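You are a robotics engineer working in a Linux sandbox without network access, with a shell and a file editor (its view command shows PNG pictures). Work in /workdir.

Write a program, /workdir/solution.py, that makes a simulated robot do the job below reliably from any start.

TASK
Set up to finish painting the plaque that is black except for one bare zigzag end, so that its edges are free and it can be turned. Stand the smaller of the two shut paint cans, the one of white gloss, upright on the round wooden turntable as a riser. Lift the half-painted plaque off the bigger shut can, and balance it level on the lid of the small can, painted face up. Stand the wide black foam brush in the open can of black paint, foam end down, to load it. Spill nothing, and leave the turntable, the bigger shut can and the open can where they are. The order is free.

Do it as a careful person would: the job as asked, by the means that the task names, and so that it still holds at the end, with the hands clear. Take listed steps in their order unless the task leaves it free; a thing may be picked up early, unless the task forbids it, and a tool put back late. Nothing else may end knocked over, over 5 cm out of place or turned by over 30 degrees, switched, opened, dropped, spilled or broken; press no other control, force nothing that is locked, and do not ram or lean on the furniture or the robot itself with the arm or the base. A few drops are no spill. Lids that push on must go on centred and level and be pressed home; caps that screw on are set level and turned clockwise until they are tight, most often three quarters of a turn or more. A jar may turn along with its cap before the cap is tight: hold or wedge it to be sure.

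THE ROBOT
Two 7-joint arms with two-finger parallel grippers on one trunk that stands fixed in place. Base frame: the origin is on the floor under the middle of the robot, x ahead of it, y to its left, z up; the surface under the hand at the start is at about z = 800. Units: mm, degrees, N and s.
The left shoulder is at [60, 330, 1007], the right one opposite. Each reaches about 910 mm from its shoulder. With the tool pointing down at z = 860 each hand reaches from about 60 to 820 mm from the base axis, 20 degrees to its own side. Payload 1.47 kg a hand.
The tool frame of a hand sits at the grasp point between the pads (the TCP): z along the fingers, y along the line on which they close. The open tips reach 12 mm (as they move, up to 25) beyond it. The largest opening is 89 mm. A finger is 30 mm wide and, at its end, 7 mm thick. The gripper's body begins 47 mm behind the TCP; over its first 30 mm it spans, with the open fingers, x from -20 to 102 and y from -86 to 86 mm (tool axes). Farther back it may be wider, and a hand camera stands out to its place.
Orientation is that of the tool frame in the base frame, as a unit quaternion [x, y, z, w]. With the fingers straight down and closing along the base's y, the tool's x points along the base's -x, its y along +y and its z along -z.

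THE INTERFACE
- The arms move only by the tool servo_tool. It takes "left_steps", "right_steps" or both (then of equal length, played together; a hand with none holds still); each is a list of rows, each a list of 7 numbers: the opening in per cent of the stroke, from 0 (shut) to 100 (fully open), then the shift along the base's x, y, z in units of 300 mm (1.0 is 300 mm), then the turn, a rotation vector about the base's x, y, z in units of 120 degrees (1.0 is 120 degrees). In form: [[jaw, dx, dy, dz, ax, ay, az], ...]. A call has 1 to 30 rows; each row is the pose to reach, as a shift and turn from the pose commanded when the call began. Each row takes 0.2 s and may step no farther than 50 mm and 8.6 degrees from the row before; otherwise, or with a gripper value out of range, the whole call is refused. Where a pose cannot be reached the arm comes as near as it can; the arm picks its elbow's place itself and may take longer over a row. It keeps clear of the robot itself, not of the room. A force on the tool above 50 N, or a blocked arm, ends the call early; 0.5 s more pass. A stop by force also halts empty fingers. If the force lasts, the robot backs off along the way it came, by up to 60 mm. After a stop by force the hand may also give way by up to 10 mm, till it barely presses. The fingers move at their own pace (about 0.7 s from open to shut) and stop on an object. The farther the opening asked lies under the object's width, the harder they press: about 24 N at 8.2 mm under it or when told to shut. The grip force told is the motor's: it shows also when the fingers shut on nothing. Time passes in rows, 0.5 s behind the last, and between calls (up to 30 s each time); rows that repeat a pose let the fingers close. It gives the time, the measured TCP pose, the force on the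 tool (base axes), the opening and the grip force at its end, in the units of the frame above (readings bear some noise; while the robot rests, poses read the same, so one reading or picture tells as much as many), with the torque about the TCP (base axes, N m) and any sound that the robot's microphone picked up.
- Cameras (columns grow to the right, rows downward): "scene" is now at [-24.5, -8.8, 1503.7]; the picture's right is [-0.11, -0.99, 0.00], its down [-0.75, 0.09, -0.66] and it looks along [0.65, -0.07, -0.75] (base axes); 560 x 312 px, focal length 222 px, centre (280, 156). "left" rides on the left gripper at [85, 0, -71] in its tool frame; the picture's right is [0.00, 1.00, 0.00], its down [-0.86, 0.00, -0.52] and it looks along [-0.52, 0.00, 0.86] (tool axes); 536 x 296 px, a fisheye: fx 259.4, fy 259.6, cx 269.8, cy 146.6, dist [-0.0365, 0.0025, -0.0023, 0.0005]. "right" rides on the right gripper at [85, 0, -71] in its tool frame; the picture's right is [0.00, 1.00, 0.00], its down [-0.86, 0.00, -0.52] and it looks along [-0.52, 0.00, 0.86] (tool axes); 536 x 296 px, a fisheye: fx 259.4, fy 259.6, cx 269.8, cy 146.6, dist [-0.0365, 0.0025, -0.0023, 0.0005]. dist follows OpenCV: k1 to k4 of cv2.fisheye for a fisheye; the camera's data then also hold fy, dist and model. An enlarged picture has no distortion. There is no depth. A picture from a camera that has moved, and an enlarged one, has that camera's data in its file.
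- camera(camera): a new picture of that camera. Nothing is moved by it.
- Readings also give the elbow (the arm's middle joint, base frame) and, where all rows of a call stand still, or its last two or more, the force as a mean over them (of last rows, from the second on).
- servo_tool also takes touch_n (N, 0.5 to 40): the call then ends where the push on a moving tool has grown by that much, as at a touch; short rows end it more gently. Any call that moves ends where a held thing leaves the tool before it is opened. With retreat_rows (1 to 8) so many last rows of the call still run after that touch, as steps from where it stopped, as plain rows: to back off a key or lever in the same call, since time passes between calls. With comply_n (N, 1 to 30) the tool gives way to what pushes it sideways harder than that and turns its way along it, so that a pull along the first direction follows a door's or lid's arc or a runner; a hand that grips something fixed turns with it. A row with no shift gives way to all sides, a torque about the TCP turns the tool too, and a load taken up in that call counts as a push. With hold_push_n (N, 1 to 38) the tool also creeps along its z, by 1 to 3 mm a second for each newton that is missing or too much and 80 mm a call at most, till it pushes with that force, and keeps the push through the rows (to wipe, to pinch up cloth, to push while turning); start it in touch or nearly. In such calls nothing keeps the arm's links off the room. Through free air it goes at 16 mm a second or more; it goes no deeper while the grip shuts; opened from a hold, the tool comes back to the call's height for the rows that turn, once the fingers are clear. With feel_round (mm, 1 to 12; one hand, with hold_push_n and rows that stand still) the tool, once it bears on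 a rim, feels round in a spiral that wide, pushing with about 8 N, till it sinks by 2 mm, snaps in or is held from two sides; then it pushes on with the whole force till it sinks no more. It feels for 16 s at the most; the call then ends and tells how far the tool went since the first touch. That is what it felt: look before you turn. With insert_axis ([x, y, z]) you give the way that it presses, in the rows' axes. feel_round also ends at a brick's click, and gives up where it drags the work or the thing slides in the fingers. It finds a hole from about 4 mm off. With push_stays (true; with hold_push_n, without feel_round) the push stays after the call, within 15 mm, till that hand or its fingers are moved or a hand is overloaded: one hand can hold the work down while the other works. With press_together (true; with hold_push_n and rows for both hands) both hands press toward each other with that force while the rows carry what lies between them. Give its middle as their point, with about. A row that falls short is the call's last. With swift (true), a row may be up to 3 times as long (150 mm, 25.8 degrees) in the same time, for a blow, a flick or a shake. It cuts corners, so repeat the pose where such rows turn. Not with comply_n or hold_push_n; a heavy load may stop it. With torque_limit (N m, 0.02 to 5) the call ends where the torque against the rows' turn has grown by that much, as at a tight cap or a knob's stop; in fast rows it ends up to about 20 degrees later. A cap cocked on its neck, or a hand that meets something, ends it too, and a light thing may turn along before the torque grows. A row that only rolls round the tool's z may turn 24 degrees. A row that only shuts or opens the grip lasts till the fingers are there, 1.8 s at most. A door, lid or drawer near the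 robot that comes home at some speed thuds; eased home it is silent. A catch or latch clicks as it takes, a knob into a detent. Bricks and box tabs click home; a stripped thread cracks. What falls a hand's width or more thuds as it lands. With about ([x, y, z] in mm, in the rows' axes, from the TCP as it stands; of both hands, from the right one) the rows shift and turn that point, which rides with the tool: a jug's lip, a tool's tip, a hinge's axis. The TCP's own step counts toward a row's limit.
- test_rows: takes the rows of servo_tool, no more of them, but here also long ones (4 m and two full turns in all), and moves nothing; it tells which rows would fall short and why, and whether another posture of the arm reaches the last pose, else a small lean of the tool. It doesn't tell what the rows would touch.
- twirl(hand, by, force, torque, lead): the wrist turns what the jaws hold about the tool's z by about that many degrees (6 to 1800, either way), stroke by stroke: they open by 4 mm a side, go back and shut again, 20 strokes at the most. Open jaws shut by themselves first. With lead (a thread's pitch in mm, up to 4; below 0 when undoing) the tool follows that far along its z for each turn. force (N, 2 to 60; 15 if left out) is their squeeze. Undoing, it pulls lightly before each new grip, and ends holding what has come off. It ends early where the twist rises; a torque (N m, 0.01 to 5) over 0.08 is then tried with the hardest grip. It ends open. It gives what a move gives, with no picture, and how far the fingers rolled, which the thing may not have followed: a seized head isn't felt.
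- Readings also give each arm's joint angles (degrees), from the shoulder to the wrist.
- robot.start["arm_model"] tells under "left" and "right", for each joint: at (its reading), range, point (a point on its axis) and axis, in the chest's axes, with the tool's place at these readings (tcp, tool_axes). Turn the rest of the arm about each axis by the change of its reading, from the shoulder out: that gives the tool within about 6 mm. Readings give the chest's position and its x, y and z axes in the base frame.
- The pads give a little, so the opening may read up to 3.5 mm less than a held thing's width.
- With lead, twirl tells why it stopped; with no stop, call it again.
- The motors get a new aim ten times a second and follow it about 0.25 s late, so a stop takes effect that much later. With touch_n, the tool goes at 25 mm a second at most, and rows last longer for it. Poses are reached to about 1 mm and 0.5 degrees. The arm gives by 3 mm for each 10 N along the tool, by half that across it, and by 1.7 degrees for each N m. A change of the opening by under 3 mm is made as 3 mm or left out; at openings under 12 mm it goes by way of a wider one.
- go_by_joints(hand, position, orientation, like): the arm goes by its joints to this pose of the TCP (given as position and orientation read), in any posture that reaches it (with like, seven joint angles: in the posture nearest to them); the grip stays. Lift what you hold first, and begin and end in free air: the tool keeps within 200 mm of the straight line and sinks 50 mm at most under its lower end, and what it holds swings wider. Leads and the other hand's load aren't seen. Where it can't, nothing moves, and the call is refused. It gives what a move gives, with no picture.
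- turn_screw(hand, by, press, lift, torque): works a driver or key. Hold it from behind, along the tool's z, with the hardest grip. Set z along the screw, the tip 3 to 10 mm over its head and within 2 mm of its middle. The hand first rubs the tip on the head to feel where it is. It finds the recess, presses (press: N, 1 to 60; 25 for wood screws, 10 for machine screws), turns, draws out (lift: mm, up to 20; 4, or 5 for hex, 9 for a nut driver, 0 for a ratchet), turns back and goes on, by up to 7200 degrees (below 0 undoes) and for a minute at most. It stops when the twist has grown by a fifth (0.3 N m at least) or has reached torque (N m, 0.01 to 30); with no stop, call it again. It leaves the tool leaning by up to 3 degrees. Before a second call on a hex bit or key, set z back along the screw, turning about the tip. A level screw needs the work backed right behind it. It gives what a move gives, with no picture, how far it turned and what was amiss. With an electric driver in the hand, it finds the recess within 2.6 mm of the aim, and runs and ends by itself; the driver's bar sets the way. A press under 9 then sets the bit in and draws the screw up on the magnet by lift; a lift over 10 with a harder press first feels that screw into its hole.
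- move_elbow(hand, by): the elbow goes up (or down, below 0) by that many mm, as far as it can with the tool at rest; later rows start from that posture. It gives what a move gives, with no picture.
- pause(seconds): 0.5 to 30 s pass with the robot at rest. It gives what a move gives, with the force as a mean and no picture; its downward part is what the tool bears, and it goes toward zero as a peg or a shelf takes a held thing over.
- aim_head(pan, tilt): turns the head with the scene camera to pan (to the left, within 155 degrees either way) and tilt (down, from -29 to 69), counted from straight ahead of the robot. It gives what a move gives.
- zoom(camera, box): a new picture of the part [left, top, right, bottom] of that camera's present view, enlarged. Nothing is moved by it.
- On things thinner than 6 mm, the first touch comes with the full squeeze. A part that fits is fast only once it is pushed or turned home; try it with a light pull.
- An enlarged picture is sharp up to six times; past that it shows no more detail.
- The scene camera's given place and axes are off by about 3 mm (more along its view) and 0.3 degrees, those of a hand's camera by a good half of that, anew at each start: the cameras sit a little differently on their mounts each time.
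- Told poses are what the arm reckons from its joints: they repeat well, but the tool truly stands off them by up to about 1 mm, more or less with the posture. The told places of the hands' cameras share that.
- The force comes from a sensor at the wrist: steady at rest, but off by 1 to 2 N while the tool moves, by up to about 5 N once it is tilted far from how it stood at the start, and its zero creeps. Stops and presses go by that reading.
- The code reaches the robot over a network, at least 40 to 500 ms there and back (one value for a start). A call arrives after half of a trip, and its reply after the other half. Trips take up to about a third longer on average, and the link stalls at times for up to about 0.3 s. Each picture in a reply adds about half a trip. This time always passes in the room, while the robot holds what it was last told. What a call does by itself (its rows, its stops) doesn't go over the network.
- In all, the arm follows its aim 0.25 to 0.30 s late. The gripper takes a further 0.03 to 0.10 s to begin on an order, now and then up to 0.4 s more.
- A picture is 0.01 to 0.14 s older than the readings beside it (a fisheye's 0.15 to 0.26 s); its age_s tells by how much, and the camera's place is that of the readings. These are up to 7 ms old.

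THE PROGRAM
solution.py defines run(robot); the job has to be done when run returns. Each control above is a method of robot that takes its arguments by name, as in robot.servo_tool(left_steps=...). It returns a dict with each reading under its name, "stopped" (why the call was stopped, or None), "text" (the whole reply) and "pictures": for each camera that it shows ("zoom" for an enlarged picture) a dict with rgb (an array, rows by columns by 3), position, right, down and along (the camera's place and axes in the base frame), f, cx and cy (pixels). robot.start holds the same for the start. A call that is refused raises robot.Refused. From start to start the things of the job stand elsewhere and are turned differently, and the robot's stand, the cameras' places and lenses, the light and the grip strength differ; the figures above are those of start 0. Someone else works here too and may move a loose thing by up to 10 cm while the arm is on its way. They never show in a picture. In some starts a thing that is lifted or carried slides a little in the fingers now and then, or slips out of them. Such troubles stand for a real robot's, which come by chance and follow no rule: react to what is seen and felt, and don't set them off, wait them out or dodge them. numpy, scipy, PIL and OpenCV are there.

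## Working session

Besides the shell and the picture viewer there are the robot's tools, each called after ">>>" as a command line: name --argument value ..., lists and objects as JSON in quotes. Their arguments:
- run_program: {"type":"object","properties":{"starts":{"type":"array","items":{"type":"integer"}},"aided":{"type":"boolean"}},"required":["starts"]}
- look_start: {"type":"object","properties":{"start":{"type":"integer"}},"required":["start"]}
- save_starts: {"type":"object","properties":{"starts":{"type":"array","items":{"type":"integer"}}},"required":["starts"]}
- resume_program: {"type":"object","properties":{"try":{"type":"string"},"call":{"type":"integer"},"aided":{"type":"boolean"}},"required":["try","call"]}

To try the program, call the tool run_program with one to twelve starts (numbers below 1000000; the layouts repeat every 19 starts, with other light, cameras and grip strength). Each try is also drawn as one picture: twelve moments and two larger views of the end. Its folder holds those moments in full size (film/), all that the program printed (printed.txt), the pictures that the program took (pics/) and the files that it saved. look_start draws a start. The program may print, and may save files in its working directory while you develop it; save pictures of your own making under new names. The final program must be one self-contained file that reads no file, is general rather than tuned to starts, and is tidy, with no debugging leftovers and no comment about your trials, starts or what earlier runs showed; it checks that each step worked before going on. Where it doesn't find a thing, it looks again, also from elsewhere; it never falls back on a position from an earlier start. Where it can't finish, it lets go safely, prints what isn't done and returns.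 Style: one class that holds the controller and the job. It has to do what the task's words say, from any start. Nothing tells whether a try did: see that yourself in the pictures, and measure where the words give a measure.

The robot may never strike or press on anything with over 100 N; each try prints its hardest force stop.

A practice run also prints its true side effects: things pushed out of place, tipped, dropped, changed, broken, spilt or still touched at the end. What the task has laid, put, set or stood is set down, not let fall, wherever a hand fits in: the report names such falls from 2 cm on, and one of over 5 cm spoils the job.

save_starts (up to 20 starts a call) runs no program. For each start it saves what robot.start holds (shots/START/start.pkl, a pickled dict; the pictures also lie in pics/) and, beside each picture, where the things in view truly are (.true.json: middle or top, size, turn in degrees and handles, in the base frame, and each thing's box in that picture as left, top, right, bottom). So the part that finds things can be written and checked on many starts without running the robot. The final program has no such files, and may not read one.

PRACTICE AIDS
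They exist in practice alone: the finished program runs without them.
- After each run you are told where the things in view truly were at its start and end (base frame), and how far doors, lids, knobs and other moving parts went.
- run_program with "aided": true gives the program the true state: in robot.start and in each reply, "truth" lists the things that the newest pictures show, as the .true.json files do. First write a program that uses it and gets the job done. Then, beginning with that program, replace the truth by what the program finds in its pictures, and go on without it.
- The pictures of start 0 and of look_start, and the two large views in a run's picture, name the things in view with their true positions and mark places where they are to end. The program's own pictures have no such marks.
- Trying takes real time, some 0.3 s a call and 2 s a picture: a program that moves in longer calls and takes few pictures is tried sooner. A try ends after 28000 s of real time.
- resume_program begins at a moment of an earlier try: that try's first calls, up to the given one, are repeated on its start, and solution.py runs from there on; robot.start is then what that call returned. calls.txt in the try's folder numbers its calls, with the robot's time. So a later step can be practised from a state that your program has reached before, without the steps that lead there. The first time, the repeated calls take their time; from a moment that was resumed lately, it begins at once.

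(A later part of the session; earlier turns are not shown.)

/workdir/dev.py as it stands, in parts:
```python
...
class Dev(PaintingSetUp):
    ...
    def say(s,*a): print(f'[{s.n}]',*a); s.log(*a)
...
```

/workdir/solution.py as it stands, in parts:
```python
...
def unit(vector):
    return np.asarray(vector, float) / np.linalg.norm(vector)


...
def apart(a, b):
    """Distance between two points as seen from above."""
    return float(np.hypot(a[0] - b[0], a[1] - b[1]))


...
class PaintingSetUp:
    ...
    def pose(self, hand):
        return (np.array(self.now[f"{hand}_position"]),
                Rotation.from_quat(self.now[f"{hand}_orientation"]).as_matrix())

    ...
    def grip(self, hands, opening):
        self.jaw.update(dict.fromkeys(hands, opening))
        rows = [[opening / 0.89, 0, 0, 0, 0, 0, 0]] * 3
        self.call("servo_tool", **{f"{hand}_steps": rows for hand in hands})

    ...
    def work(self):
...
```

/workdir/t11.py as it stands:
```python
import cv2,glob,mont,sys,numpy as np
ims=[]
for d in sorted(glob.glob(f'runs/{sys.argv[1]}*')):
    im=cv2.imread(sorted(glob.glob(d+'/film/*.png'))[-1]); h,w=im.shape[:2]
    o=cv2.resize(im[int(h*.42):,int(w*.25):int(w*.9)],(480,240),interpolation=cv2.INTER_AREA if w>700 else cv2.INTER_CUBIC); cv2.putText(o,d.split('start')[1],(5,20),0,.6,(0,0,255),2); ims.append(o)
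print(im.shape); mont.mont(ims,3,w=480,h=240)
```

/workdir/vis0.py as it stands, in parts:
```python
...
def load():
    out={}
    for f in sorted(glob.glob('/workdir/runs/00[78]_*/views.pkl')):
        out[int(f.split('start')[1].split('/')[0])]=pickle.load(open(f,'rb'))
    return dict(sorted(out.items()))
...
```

>>> run_program --starts '[777518,319961,925549,448327,861635,923196,813796,661892,38006,581700,312008,810006]'

```text
start 777518: the program ran to its end; ended at 222 s after 135 calls; force stops 0; side effects: none; picture: runs/018_start777518/film.png
truly, at the start (base frame, mm): white enamel can middle [345.0, -580.0, 836.0], turned 34.0 degrees; turntable top [634.0, -239.0, 857.0], turned -90.0 degrees; half-painted plaque middle [380.0, 20.0, 921.0], turned -90.0 degrees; white enamel can lid middle [345.0, -580.0, 872.0], turned 34.0 degrees; wide foam brush middle [634.0, 52.0, 809.0], turned -82.0 degrees; black enamel can middle [841.0, 406.0, 854.0], turned 153.0 degrees; varnish can middle [380.0, 20.0, 854.0], turned -90.0 degrees
truly, at the end (base frame, mm): white enamel can middle [638.0, -238.0, 893.0], turned 34.0 degrees; turntable top [634.0, -239.0, 857.0], turned -90.0 degrees; half-painted plaque middle [640.0, -242.0, 942.0], turned -90.0 degrees; wide foam brush middle [876.0, 407.0, 903.0], turned -176.0 degrees; black enamel can middle [841.0, 406.0, 854.0], turned 153.0 degrees; lid middle [600.0, 730.0, 1035.0], turned -50.0 degrees; stir stick middle [310.0, 550.0, 802.0], turned -90.0 degrees; paint can key middle [400.0, 548.0, 803.0], turned -90.0 degrees; narrow foam brush middle [575.0, 529.0, 919.0], turned 90.0 degrees; spirits bottle middle [600.0, 730.0, 921.0], turned -50.0 degrees; sanding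 block middle [350.0, -900.0, 815.0], turned -90.0 degrees; brush pot middle [575.0, 565.0, 852.0], turned -90.0 degrees; bare plaque middle [585.0, -720.0, 809.0], turned -88.0 degrees
truly, parts that move: turntable tray turns from 0 (shut) to 360 (open) degrees: 0.1 at the start, 0.1 to 0.5 on the way, 0.4 at the end; middle table drawer slides from 0 (shut) to 320 (open) mm: 0 at the start, 0 to 0 on the way, 0 at the end; desk fan vanes turns from 0 (shut) to 180 (open) degrees: 0 at the start, 0 to 0 on the way, 0 at the end; desk fan speed dial turns from 0 (shut) to 120 (open) degrees: 0 at the start, 0 to 0 on the way, 0 at the end; right table drawer slides from 0 (shut) to 320 (open) mm: 0 at the start, 0 to 0 on the way, 0 at the end; left table drawer slides from 0 (shut) to 320 (open) mm: 0 at the start, 0 to 0 on the way, 0 at the end

start 319961: the program ran to its end; ended at 226 s after 141 calls; force stops 0; side effects: none; picture: runs/018_start319961/film.png
truly, at the start (base frame, mm): white enamel can middle [227.0, -456.0, 836.0], turned -53.0 degrees; turntable top [584.0, -289.0, 857.0], turned -90.0 degrees; half-painted plaque middle [330.0, -30.0, 921.0], turned -90.0 degrees; white enamel can lid middle [227.0, -456.0, 872.0], turned -53.0 degrees; wide foam brush middle [491.0, 300.0, 808.0], turned 145.0 degrees; black enamel can middle [843.0, 359.0, 854.0], turned 147.0 degrees; varnish can middle [330.0, -30.0, 854.0], turned -90.0 degrees; turntable tray middle [584.0, -289.0, 851.0], turned to -0.0 degrees (shut 0.0, open 360.0); wide foam brush head middle [423.0, 348.0, 811.0]
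truly, at the end (base frame, mm): white enamel can middle [584.0, -291.0, 893.0], turned -52.0 degrees; turntable top [584.0, -289.0, 857.0], turned -90.0 degrees; half-painted plaque middle [586.0, -291.0, 942.0], turned -90.0 degrees; wide foam brush middle [879.0, 361.0, 905.0], turned -176.0 degrees; black enamel can middle [843.0, 359.0, 854.0], turned 147.0 degrees; lid middle [550.0, 680.0, 1035.0], turned -50.0 degrees; spirits bottle middle [550.0, 680.0, 921.0], turned -50.0 degrees; paint can key middle [350.0, 498.0, 803.0], turned -90.0 degrees; stir stick middle [260.0, 500.0, 802.0], turned -90.0 degrees; narrow foam brush middle [525.0, 479.0, 919.0], turned 90.0 degrees; brush pot middle [525.0, 515.0, 852.0], turned -90.0 degrees; bare plaque middle [535.0, -770.0, 809.0], turned -88.0 degrees; sanding block middle [300.0, -950.0, 815.0], turned -90.0 degrees
truly, parts that move: turntable tray turns from 0 (shut) to 360 (open) degrees: -0 at the start, -0.7 to -0 on the way, -0.3 at the end; left table drawer slides from 0 (shut) to 320 (open) mm: 0 at the start, 0 to 0 on the way, 0 at the end; desk fan vanes turns from 0 (shut) to 180 (open) degrees: 0 at the start, 0 to 0 on the way, 0 at the end; desk fan speed dial turns from 0 (shut) to 120 (open) degrees: 0 at the start, 0 to 0 on the way, 0 at the end; right table drawer slides from 0 (shut) to 320 (open) mm: 0 at the start, 0 to 0 on the way, 0 at the end; middle table drawer slides from 0 (shut) to 320 (open) mm: 0 at the start, 0 to 0 on the way, 0 at the end

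start 925549: the program ran to its end; ended at 237 s after 137 calls; force stops 0; side effects: none; picture: runs/018_start925549/film.png
truly, at the start (base frame, mm): white enamel can middle [375.0, -234.0, 836.0], turned -35.0 degrees; turntable top [584.0, -189.0, 857.0], turned -90.0 degrees; half-painted plaque middle [330.0, 70.0, 921.0], turned -90.0 degrees; white enamel can lid middle [375.0, -234.0, 872.0], turned -35.0 degrees; wide foam brush middle [536.0, 49.0, 808.0], turned -47.0 degrees; black enamel can middle [782.0, 161.0, 854.0], turned 116.0 degrees; varnish can middle [330.0, 70.0, 854.0], turned -90.0 degrees; turntable tray middle [584.0, -189.0, 851.0], turned to -0.0 degrees (shut 0.0, open 360.0); wide foam brush head middle [593.0, -12.0, 811.0]
truly, at the end (base frame, mm): white enamel can middle [586.0, -189.0, 893.0], turned -35.0 degrees; turntable top [584.0, -189.0, 857.0], turned -90.0 degrees; half-painted plaque middle [586.0, -191.0, 942.0], turned -90.0 degrees; white enamel can lid middle [586.0, -189.0, 929.0], turned -35.0 degrees; wide foam brush middle [818.0, 153.0, 905.0], turned 168.0 degrees; black enamel can middle [782.0, 161.0, 854.0], turned 116.0 degrees; lid middle [550.0, 780.0, 1035.0], turned -50.0 degrees; stir stick middle [260.0, 600.0, 802.0], turned -90.0 degrees; paint can key middle [350.0, 598.0, 803.0], turned -90.0 degrees; narrow foam brush middle [525.0, 579.0, 919.0], turned 90.0 degrees; spirits bottle middle [550.0, 780.0, 921.0], turned -50.0 degrees; sanding block middle [300.0, -850.0, 815.0], turned -90.0 degrees; brush pot middle [525.0, 615.0, 852.0], turned -90.0 degrees; bare plaque middle [535.0, -670.0, 809.0], turned -88.0 degrees; rinsing tub middle [575.0, 495.0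, 847.0], turned -90.0 degrees
truly, parts that move: turntable tray turns from 0 (shut) to 360 (open) degrees: -0 at the start, -0 to 0.5 on the way, 0.5 at the end; left table drawer slides from 0 (shut) to 320 (open) mm: 0 at the start, 0 to 0 on the way, 0 at the end; middle table drawer slides from 0 (shut) to 320 (open) mm: 0 at the start, 0 to 0 on the way, 0 at the end; right table drawer slides from 0 (shut) to 320 (open) mm: 0 at the start, 0 to 0 on the way, 0 at the end

start 448327: the program ran to its end; ended at 266 s after 145 calls; force stops 0; side effects: none; picture: runs/018_start448327/film.png
truly, at the start (base frame, mm): white enamel can middle [345.0, -597.0, 836.0], turned 24.0 degrees; turntable top [584.0, -239.0, 857.0], turned -90.0 degrees; half-painted plaque middle [330.0, 20.0, 921.0], turned -90.0 degrees; white enamel can lid middle [345.0, -597.0, 872.0], turned 24.0 degrees; wide foam brush middle [628.0, 224.0, 808.0], turned 154.0 degrees; black enamel can middle [844.0, 356.0, 854.0], turned 35.0 degrees; varnish can middle [330.0, 20.0, 854.0], turned -90.0 degrees; turntable tray middle [584.0, -239.0, 851.0], turned to -0.0 degrees (shut 0.0, open 360.0)
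truly, at the end (base frame, mm): white enamel can middle [587.0, -235.0, 893.0], turned 24.0 degrees; turntable top [584.0, -239.0, 857.0], turned -89.0 degrees; half-painted plaque middle [589.0, -239.0, 942.0], turned -90.0 degrees; wide foam brush middle [879.0, 356.0, 904.0], turned -179.0 degrees; black enamel can middle [844.0, 356.0, 854.0], turned 35.0 degrees; lid middle [550.0, 730.0, 1035.0], turned -50.0 degrees; paint can key middle [350.0, 548.0, 803.0], turned -90.0 degrees; stir stick middle [260.0, 550.0, 802.0], turned -90.0 degrees; narrow foam brush middle [525.0, 529.0, 919.0], turned 90.0 degrees; spirits bottle middle [550.0, 730.0, 921.0], turned -50.0 degrees; brush pot middle [525.0, 565.0, 852.0], turned -90.0 degrees; sanding block middle [300.0, -900.0, 815.0], turned -90.0 degrees; bare plaque middle [535.0, -720.0, 809.0], turned -88.0 degrees
truly, parts that move: turntable tray turns from 0 (shut) to 360 (open) degrees: -0 at the start, -0 to 1.2 on the way, 1 at the end; left table drawer slides from 0 (shut) to 320 (open) mm: 0 at the start, 0 to 0 on the way, 0 at the end; middle table drawer slides from 0 (shut) to 320 (open) mm: 0 at the start, 0 to 0 on the way, 0 at the end; desk fan vanes turns from 0 (shut) to 180 (open) degrees: 0 at the start, 0 to 0 on the way, 0 at the end; desk fan speed dial turns from 0 (shut) to 120 (open) degrees: 0 at the start, 0 to 0 on the way, 0 at the end; right table drawer slides from 0 (shut) to 320 (open) mm: 0 at the start, 0 to 0 on the way, 0 at the end

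start 861635: the program ran to its end; ended at 233 s after 139 calls; force stops 0; side effects: none; picture: runs/018_start861635/film.png
truly, at the start (base frame, mm): white enamel can middle [259.0, -469.0, 836.0], turned 118.0 degrees; turntable top [584.0, -189.0, 857.0], turned -90.0 degrees; half-painted plaque middle [330.0, 70.0, 921.0], turned -90.0 degrees; white enamel can lid middle [259.0, -469.0, 872.0], turned 118.0 degrees; wide foam brush middle [538.0, 336.0, 808.0], turned 10.0 degrees; black enamel can middle [726.0, 395.0, 854.0], turned 176.0 degrees; varnish can middle [330.0, 70.0, 854.0], turned -90.0 degrees; turntable tray middle [584.0, -189.0, 851.0], turned to -0.0 degrees (shut 0.0, open 360.0)
truly, at the end (base frame, mm): white enamel can middle [590.0, -186.0, 893.0], turned 117.0 degrees; turntable top [584.0, -189.0, 857.0], turned -90.0 degrees; half-painted plaque middle [590.0, -188.0, 942.0], turned -90.0 degrees; wide foam brush middle [761.0, 399.0, 904.0], turned -174.0 degrees; black enamel can middle [726.0, 395.0, 854.0], turned 176.0 degrees; lid middle [550.0, 780.0, 1035.0], turned -50.0 degrees; stir stick middle [260.0, 600.0, 802.0], turned -90.0 degrees; paint can key middle [350.0, 598.0, 803.0], turned -90.0 degrees; narrow foam brush middle [525.0, 579.0, 919.0], turned 90.0 degrees; sanding block middle [300.0, -850.0, 815.0], turned -90.0 degrees; spirits bottle middle [550.0, 780.0, 921.0], turned -50.0 degrees; brush pot middle [525.0, 615.0, 852.0], turned -90.0 degrees; bare plaque middle [535.0, -670.0, 809.0], turned -88.0 degrees; rinsing tub middle [575.0, 495.0, 847.0], turned -90.0 degrees
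truly, parts that move: turntable tray turns from 0 (shut) to 360 (open) degrees: -0 at the start, -0.1 to -0 on the way, -0.1 at the end; left table drawer slides from 0 (shut) to 320 (open) mm: 0 at the start, 0 to 0 on the way, 0 at the end; middle table drawer slides from 0 (shut) to 320 (open) mm: 0 at the start, 0 to 0 on the way, 0 at the end

start 923196: the program ran to its end; ended at 239 s after 136 calls; force stops 0; side effects: none; picture: runs/018_start923196/film.png
truly, at the start (base frame, mm): white enamel can middle [266.0, -267.0, 836.0], turned 81.0 degrees; turntable top [584.0, -239.0, 857.0], turned -90.0 degrees; half-painted plaque middle [330.0, 20.0, 921.0], turned -90.0 degrees; white enamel can lid middle [266.0, -267.0, 872.0], turned 81.0 degrees; wide foam brush middle [685.0, 185.0, 808.0], turned 61.0 degrees; black enamel can middle [813.0, 186.0, 854.0], turned -127.0 degrees; varnish can middle [330.0, 20.0, 854.0], turned -90.0 degrees; turntable tray middle [584.0, -239.0, 851.0], turned to -0.0 degrees (shut 0.0, open 360.0); painting turntable middle [584.0, -239.0, 819.0], turned -90.0 degrees
truly, at the end (base frame, mm): white enamel can middle [585.0, -239.0, 893.0], turned 81.0 degrees; turntable top [584.0, -239.0, 857.0], turned -90.0 degrees; half-painted plaque middle [585.0, -243.0, 942.0], turned -90.0 degrees; wide foam brush middle [848.0, 180.0, 905.0], turned 170.0 degrees; black enamel can middle [813.0, 186.0, 854.0], turned -127.0 degrees; lid middle [550.0, 730.0, 1035.0], turned -50.0 degrees; stir stick middle [260.0, 550.0, 802.0], turned -90.0 degrees; paint can key middle [350.0, 548.0, 803.0], turned -90.0 degrees; narrow foam brush middle [525.0, 529.0, 919.0], turned 90.0 degrees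; spirits bottle middle [550.0, 730.0, 921.0], turned -50.0 degrees; brush pot middle [525.0, 565.0, 852.0], turned -90.0 degrees; sanding block middle [300.0, -900.0, 815.0], turned -90.0 degrees; bare plaque middle [535.0, -720.0, 809.0], turned -88.0 degrees
truly, parts that move: turntable tray turns from 0 (shut) to 360 (open) degrees: -0 at the start, -0 to 0.1 on the way, 0.1 at the end; middle table drawer slides from 0 (shut) to 320 (open) mm: 0 at the start, 0 to 0 on the way, 0 at the end; left table drawer slides from 0 (shut) to 320 (open) mm: 0 at the start, 0 to 0 on the way, 0 at the end; right table drawer slides from 0 (shut) to 320 (open) mm: 0 at the start, 0 to 0 on the way, 0 at the end

start 813796: the program ran to its end; ended at 253 s after 167 calls; force stops 0; side effects: none; picture: runs/018_start813796/film.png
truly, at the start (base frame, mm): white enamel can middle [350.0, -238.0, 836.0], turned 53.0 degrees; turntable top [634.0, -289.0, 857.0], turned -90.0 degrees; half-painted plaque middle [380.0, -30.0, 921.0], turned -90.0 degrees; white enamel can lid middle [350.0, -238.0, 872.0], turned 53.0 degrees; wide foam brush middle [616.0, 237.0, 808.0], turned 57.0 degrees; black enamel can middle [832.0, 166.0, 854.0], turned -107.0 degrees; varnish can middle [380.0, -30.0, 854.0], turned -90.0 degrees; turntable tray middle [634.0, -289.0, 851.0], turned to -0.0 degrees (shut 0.0, open 360.0); painting turntable middle [634.0, -289.0, 819.0], turned -90.0 degrees; middle table drawer middle [460.0, -150.0, 701.0], slid to 0.0 (shut 0.0, open 320.0)
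truly, at the end (base frame, mm): white enamel can middle [633.0, -286.0, 893.0], turned 53.0 degrees; turntable top [634.0, -289.0, 857.0], turned -90.0 degrees; half-painted plaque middle [632.0, -289.0, 942.0], turned -90.0 degrees; wide foam brush middle [868.0, 161.0, 905.0], turned 170.0 degrees; black enamel can middle [832.0, 166.0, 854.0], turned -107.0 degrees; lid middle [600.0, 680.0, 1035.0], turned -50.0 degrees; stir stick middle [310.0, 500.0, 802.0], turned -90.0 degrees; paint can key middle [400.0, 498.0, 803.0], turned -90.0 degrees; spirits bottle middle [600.0, 680.0, 921.0], turned -50.0 degrees; narrow foam brush middle [575.0, 479.0, 919.0], turned 90.0 degrees; brush pot middle [575.0, 515.0, 852.0], turned -90.0 degrees; sanding block middle [350.0, -950.0, 815.0], turned -90.0 degrees
truly, parts that move: turntable tray turns from 0 (shut) to 360 (open) degrees: -0 at the start, -0.1 to -0 on the way, -0.1 at the end; middle table drawer slides from 0 (shut) to 320 (open) mm: 0 at the start, 0 to 0 on the way, 0 at the end; left table drawer slides from 0 (shut) to 320 (open) mm: 0 at the start, 0 to 0 on the way, 0 at the end; right table drawer slides from 0 (shut) to 320 (open) mm: 0 at the start, 0 to 0 on the way, 0 at the end

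start 661892: the program ran to its end; ended at 223 s after 145 calls; force stops 0; side effects: none; picture: runs/018_start661892/film.png
truly, at the start (base frame, mm): white enamel can middle [282.0, -308.0, 836.0], turned -162.0 degrees; turntable top [584.0, -289.0, 857.0], turned -90.0 degrees; half-painted plaque middle [330.0, -30.0, 921.0], turned -90.0 degrees; white enamel can lid middle [282.0, -308.0, 872.0], turned -162.0 degrees; wide foam brush middle [588.0, -86.0, 822.0], turned -41.0 degrees; black enamel can middle [665.0, 271.0, 854.0], turned -97.0 degrees; varnish can middle [330.0, -30.0, 854.0], turned -90.0 degrees
truly, at the end (base frame, mm): white enamel can middle [584.0, -290.0, 893.0], turned -158.0 degrees; turntable top [584.0, -289.0, 857.0], turned -92.0 degrees; half-painted plaque middle [584.0, -292.0, 942.0], turned -90.0 degrees; white enamel can lid middle [584.0, -290.0, 929.0], turned -158.0 degrees; wide foam brush middle [701.0, 274.0, 905.0], turned -174.0 degrees; black enamel can middle [665.0, 271.0, 854.0], turned -97.0 degrees; lid middle [550.0, 680.0, 1035.0], turned -50.0 degrees; spirits bottle middle [550.0, 680.0, 921.0], turned -50.0 degrees; paint can key middle [350.0, 498.0, 803.0], turned -90.0 degrees; stir stick middle [260.0, 500.0, 802.0], turned -90.0 degrees; narrow foam brush middle [525.0, 479.0, 919.0], turned 90.0 degrees; brush pot middle [525.0, 515.0, 852.0], turned -90.0 degrees; bare plaque middle [535.0, -770.0, 809.0], turned -88.0 degrees; sanding block middle [300.0, -950.0, 815.0], turned -90.0 degrees
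truly, parts that move: turntable tray turns from 0 (shut) to 360 (open) degrees: 0 at the start, -1.7 to 0 on the way, -1.7 at the end; left table drawer slides from 0 (shut) to 320 (open) mm: 0 at the start, 0 to 0 on the way, 0 at the end; middle table drawer slides from 0 (shut) to 320 (open) mm: 0 at the start, 0 to 0 on the way, 0 at the end; right table drawer slides from 0 (shut) to 320 (open) mm: 0 at the start, 0 to 0 on the way, 0 at the end

start 38006: the program ran to its end; ended at 215 s after 139 calls; force stops 0; side effects: none; picture: runs/018_start38006/film.png
truly, at the start (base frame, mm): white enamel can middle [237.0, -579.0, 836.0], turned 94.0 degrees; turntable top [584.0, -239.0, 857.0], turned -90.0 degrees; half-painted plaque middle [330.0, 20.0, 921.0], turned -90.0 degrees; white enamel can lid middle [237.0, -579.0, 872.0], turned 94.0 degrees; wide foam brush middle [544.0, 42.0, 808.0], turned 28.0 degrees; black enamel can middle [716.0, 347.0, 854.0], turned 111.0 degrees; varnish can middle [330.0, 20.0, 854.0], turned -90.0 degrees; wide foam brush head middle [618.0, 81.0, 811.0]
truly, at the end (base frame, mm): white enamel can middle [585.0, -237.0, 893.0], turned 91.0 degrees; turntable top [584.0, -239.0, 857.0], turned -90.0 degrees; half-painted plaque middle [584.0, -234.0, 942.0], turned -90.0 degrees; wide foam brush middle [751.0, 348.0, 903.0], turned -179.0 degrees; black enamel can middle [716.0, 347.0, 854.0], turned 111.0 degrees; lid middle [550.0, 730.0, 1035.0], turned -50.0 degrees; paint can key middle [350.0, 548.0, 803.0], turned -90.0 degrees; stir stick middle [260.0, 550.0, 802.0], turned -90.0 degrees; narrow foam brush middle [525.0, 529.0, 919.0], turned 90.0 degrees; spirits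 bottle middle [550.0, 730.0, 921.0], turned -50.0 degrees; brush pot middle [525.0, 565.0, 852.0], turned -90.0 degrees; sanding block middle [300.0, -900.0, 815.0], turned -90.0 degrees; bare plaque middle [535.0, -720.0, 809.0], turned -88.0 degrees
truly, parts that move: left table drawer slides from 0 (shut) to 320 (open) mm: 0 at the start, 0 to 0 on the way, 0 at the end; turntable tray turns from 0 (shut) to 360 (open) degrees: -0 at the start, -0 to 0.5 on the way, 0.4 at the end; middle table drawer slides from 0 (shut) to 320 (open) mm: 0 at the start, 0 to 0 on the way, 0 at the end

start 581700: the program ran to its end; ended at 303 s after 171 calls; force stops 0; side effects: none; picture: runs/018_start581700/film.png
truly, at the start (base frame, mm): white enamel can middle [304.0, -180.0, 836.0], turned 40.0 degrees; turntable top [584.0, -289.0, 857.0], turned -90.0 degrees; half-painted plaque middle [330.0, -30.0, 921.0], turned -90.0 degrees; white enamel can lid middle [304.0, -180.0, 872.0], turned 40.0 degrees; wide foam brush middle [541.0, -32.0, 808.0], turned -118.0 degrees; black enamel can middle [845.0, 97.0, 854.0], turned -152.0 degrees; varnish can middle [330.0, -30.0, 854.0], turned -90.0 degrees; wide foam brush head middle [502.0, -105.0, 811.0]; middle table drawer middle [411.0, -150.0, 701.0], slid to 0.0 (shut 0.0, open 320.0); turntable tray middle [584.0, -289.0, 851.0], turned to -0.0 degrees (shut 0.0, open 360.0)
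truly, at the end (base frame, mm): white enamel can middle [580.0, -291.0, 893.0], turned 42.0 degrees; turntable top [584.0, -289.0, 857.0], turned -90.0 degrees; half-painted plaque middle [582.0, -296.0, 942.0], turned -90.0 degrees; wide foam brush middle [878.0, 85.0, 904.0], turned 163.0 degrees; black enamel can middle [845.0, 97.0, 854.0], turned -152.0 degrees; lid middle [550.0, 680.0, 1035.0], turned -50.0 degrees; spirits bottle middle [550.0, 680.0, 921.0], turned -50.0 degrees; paint can key middle [350.0, 498.0, 803.0], turned -90.0 degrees; stir stick middle [260.0, 500.0, 802.0], turned -90.0 degrees; narrow foam brush middle [525.0, 479.0, 919.0], turned 90.0 degrees; brush pot middle [525.0, 515.0, 852.0], turned -90.0 degrees; bare plaque middle [535.0, -770.0, 809.0], turned -88.0 degrees; sanding block middle [300.0, -950.0, 815.0], turned -90.0 degrees
truly, parts that move: middle table drawer slides from 0 (shut) to 320 (open) mm: 0 at the start, 0 to 0 on the way, 0 at the end; turntable tray turns from 0 (shut) to 360 (open) degrees: -0 at the start, -0 to 0.2 on the way, 0.1 at the end; left table drawer slides from 0 (shut) to 320 (open) mm: 0 at the start, 0 to 0 on the way, 0 at the end; right table drawer slides from 0 (shut) to 320 (open) mm: 0 at the start, 0 to 0 on the way, 0 at the end

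start 312008: the program ran to its end; ended at 314 s after 173 calls; force stops 0; side effects: none; picture: runs/018_start312008/film.png
truly, at the start (base frame, mm): white enamel can middle [310.0, -218.0, 836.0], turned -87.0 degrees; turntable top [584.0, -289.0, 857.0], turned -90.0 degrees; half-painted plaque middle [330.0, -30.0, 921.0], turned -90.0 degrees; white enamel can lid middle [310.0, -218.0, 872.0], turned -87.0 degrees; wide foam brush middle [508.0, 26.0, 808.0], turned 31.0 degrees; black enamel can middle [860.0, 275.0, 854.0], turned -54.0 degrees; varnish can middle [330.0, -30.0, 854.0], turned -90.0 degrees; turntable tray middle [584.0, -289.0, 851.0], turned to -0.0 degrees (shut 0.0, open 360.0)
truly, at the end (base frame, mm): white enamel can middle [585.0, -287.0, 893.0], turned -87.0 degrees; half-painted plaque middle [586.0, -290.0, 942.0], turned -90.0 degrees; wide foam brush middle [896.0, 279.0, 905.0], turned -173.0 degrees; black enamel can middle [860.0, 275.0, 854.0], turned -54.0 degrees; spirits bottle middle [550.0, 680.0, 921.0], turned -50.0 degrees; paint can key middle [350.0, 498.0, 803.0], turned -90.0 degrees; stir stick middle [260.0, 500.0, 802.0], turned -90.0 degrees; narrow foam brush middle [525.0, 479.0, 919.0], turned 90.0 degrees; brush pot middle [525.0, 515.0, 852.0], turned -90.0 degrees; bare plaque middle [535.0, -770.0, 809.0], turned -88.0 degrees; sanding block middle [300.0, -950.0, 815.0], turned -90.0 degrees
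truly, parts that move: turntable tray turns from 0 (shut) to 360 (open) degrees: -0 at the start, -0.1 to -0 on the way, -0 at the end; right table drawer slides from 0 (shut) to 320 (open) mm: 0 at the start, 0 to 0 on the way, 0 at the end; middle table drawer slides from 0 (shut) to 320 (open) mm: 0 at the start, 0 to 0 on the way, 0 at the end; left table drawer slides from 0 (shut) to 320 (open) mm: 0 at the start, 0 to 0 on the way, 0 at the end; desk fan vanes turns from 0 (shut) to 180 (open) degrees: 0 at the start, 0 to 0 on the way, 0 at the end; desk fan speed dial turns from 0 (shut) to 120 (open) degrees: 0 at the start, 0 to 0 on the way, 0 at the end

start 810006: the program ran to its end; ended at 261 s after 179 calls; force stops 0; side effects: none; picture: runs/018_start810006/film.png
truly, at the start (base frame, mm): white enamel can middle [492.0, -451.0, 836.0], turned -115.0 degrees; turntable top [584.0, -289.0, 857.0], turned -90.0 degrees; half-painted plaque middle [330.0, -30.0, 921.0], turned -90.0 degrees; white enamel can lid middle [492.0, -451.0, 872.0], turned -115.0 degrees; wide foam brush middle [485.0, 220.0, 808.0], turned -126.0 degrees; black enamel can middle [739.0, 374.0, 854.0], turned -175.0 degrees; varnish can middle [330.0, -30.0, 854.0], turned -90.0 degrees; turntable tray middle [584.0, -289.0, 851.0], turned to -0.0 degrees (shut 0.0, open 360.0); wide foam brush head middle [435.0, 152.0, 811.0]; painting turntable middle [584.0, -289.0, 819.0], turned -90.0 degrees
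truly, at the end (base frame, mm): white enamel can middle [583.0, -287.0, 893.0], turned -113.0 degrees; half-painted plaque middle [584.0, -288.0, 942.0], turned -90.0 degrees; wide foam brush middle [770.0, 392.0, 904.0], turned -152.0 degrees; black enamel can middle [739.0, 374.0, 854.0], turned -175.0 degrees; paint can key middle [350.0, 498.0, 803.0], turned -90.0 degrees; stir stick middle [260.0, 500.0, 802.0], turned -90.0 degrees; narrow foam brush middle [525.0, 479.0, 919.0], turned 90.0 degrees; brush pot middle [525.0, 515.0, 852.0], turned -90.0 degrees; bare plaque middle [535.0, -770.0, 809.0], turned -88.0 degrees; sanding block middle [300.0, -950.0, 815.0], turned -90.0 degrees
truly, parts that move: turntable tray turns from 0 (shut) to 360 (open) degrees: -0 at the start, -0.2 to -0 on the way, -0.1 at the end; left table drawer slides from 0 (shut) to 320 (open) mm: 0 at the start, 0 to 0 on the way, 0 at the end; right table drawer slides from 0 (shut) to 320 (open) mm: 0 at the start, 0 to 0 on the way, 0 at the end; middle table drawer slides from 0 (shut) to 320 (open) mm: 0 at the start, 0 to 0 on the way, 0 at the end; desk fan vanes turns from 0 (shut) to 180 (open) degrees: 0 at the start, 0 to 0 on the way, 0 at the end; desk fan speed dial turns from 0 (shut) to 120 (open) degrees: 0 at the start, 0 to 0 on the way, 0 at the end
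load_brush: it slipped out of the fingers
```

```bash
cd /workdir && cp solution.py sol_018.py && python t11.py 018
```

```text
(400, 640, 3)
```

View /workdir/v/a.png

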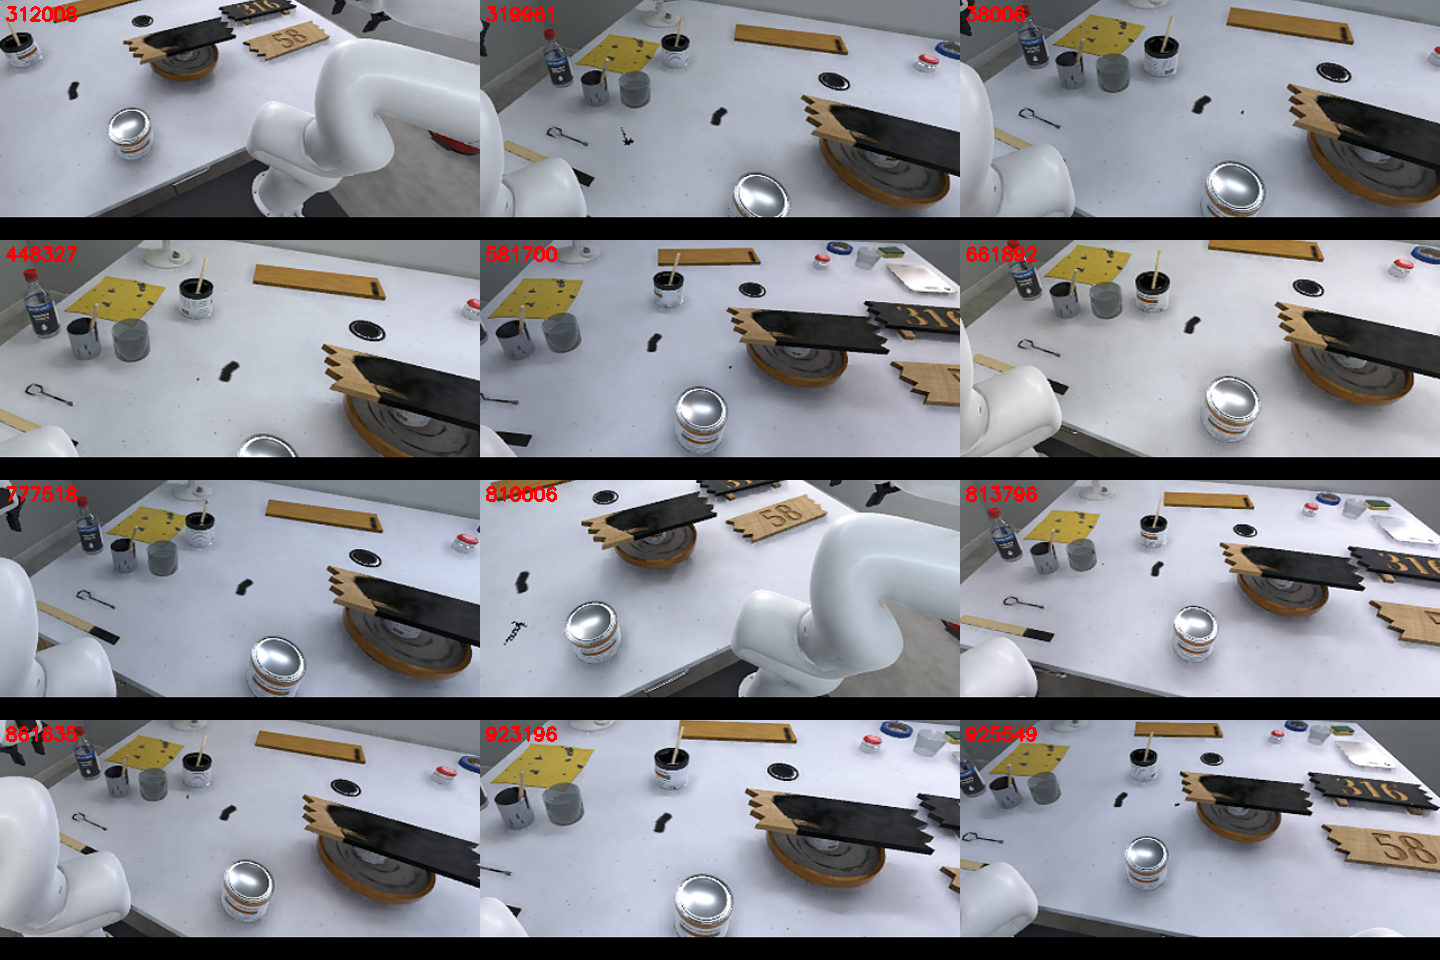

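View /workdir/runs/018_start810006/film.png

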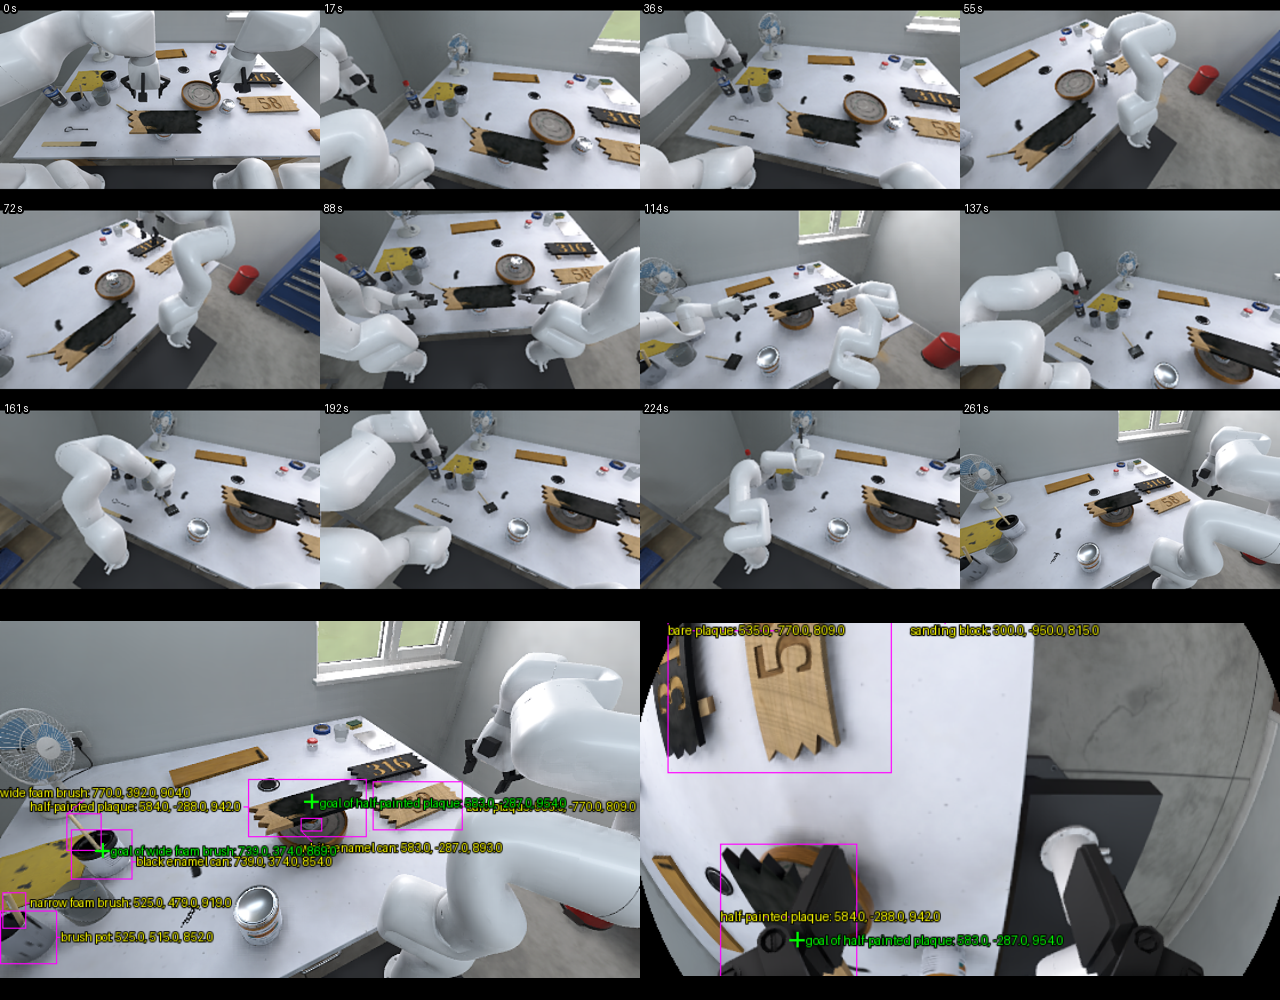

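```bash
cd /workdir && cat > dev2.py <<'E'
from dev import *
import json
BR={0:(634,52),1:(491,300),2:(536,49),3:(628,224),4:(538,336),5:(685,185),6:(544,42),7:(616,237),8:(588,-86),9:(508,26),10:(559,259),11:(545,-51),12:(519,133),13:(562,286),14:(488,83),15:(541,-32),16:(634,138),17:(485,220),18:(576,281)}
CAN={0:(345,-580),1:(227,-456),2:(375,-234),3:(345,-597),4:(259,-469),5:(266,-267),6:(237,-579),7:(350,-238),8:(282,-308),9:(310,-218),10:(243,-309),11:(309,-586),12:(276,-379),13:(453,-415),14:(261,-455),15:(304,-180),16:(359,-493),17:(492,-451),18:(436,-378)}
class Trouble(Dev):
    def __init__(s,robot):
        super().__init__(robot); T={t['name']:t for t in robot.start['truth']}
        lay=min(BR,key=lambda k:(apart(BR[k],T['wide foam brush']['centre']) if 'wide foam brush' in T else 0)+(apart(CAN[k],T['white enamel can']['centre']) if 'white enamel can' in T else 0))
        s.todo=json.load(open('/workdir/scen.json')).get(str(lay),{}); s.say('layout',lay,s.todo); s.hops=0
    def carry_can(s,lid): return super().carry_can(lid+np.r_[s.todo.pop('can_shift',[0,0]),0])
    def drop(s,h):
        s.taken_pose=s.taken.pop(h); s.grip([h],min(88,s.now[h+'_width']+6)); s.say('DROPPED at',s.pose(h)[0]); s.grip([h],0.); s.taken[h]=s.taken_pose
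        raise RuntimeError('it slipped out of the fingers')
    def move(s,goals,*a,**k):
        if 'can_drop' in s.todo and list(goals)==['right'] and 'right' in s.taken and apart(goals['right'][0],s.pose('right')[0])>100:
            p,R=goals['right']; super().move({'right':(p+s.todo.pop('can_drop')*unit(s.pose('right')[0]-p),R)}); s.drop('right')
        if 'brush_shift' in s.todo and s.jaw['left']==35 and not s.taken:
            s.off=np.r_[s.todo.pop('brush_shift'),0]; s.left=2
        return super().move(goals,*a,**k)
    def servo(s,goals,*a,**k):
        if getattr(s,'left',0): s.left-=1; p,R=goals['left']; goals['left']=(p+R@s.off,R)
        return super().servo(goals,*a,**k)
    def call(s,control,**k):
        r=super().call(control,**k)
        if control=='go_by_joints' and 'brush_drop' in s.todo and 'left' in s.taken and k['hand']=='left':
            s.hops+=1
            if s.hops==s.todo['brush_drop']: s.todo.pop('brush_drop'); s.drop('left')
        return r
def run(robot):
    s=Trouble(robot)
    try: s.work()
    finally: pickle.dump(dict(V=s.saved,start=dict(robot.start)),open('views.pkl','wb'))
E
cat > scen.json <<'E'
{"2":{"can_shift":[45,0],"brush_shift":[0,20]},"4":{"can_shift":[0,28],"brush_shift":[45,0]},"10":{"can_drop":150,"brush_drop":1},"13":{"can_drop":125,"brush_drop":2},"16":{"can_drop":105,"brush_drop":3},"15":{"can_drop":200,"brush_drop":2}}
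E
printf 'import sys; sys.path.insert(0,"/workdir")\nfrom dev2 import run\n' > solution.py
```

```text
(no output)
```

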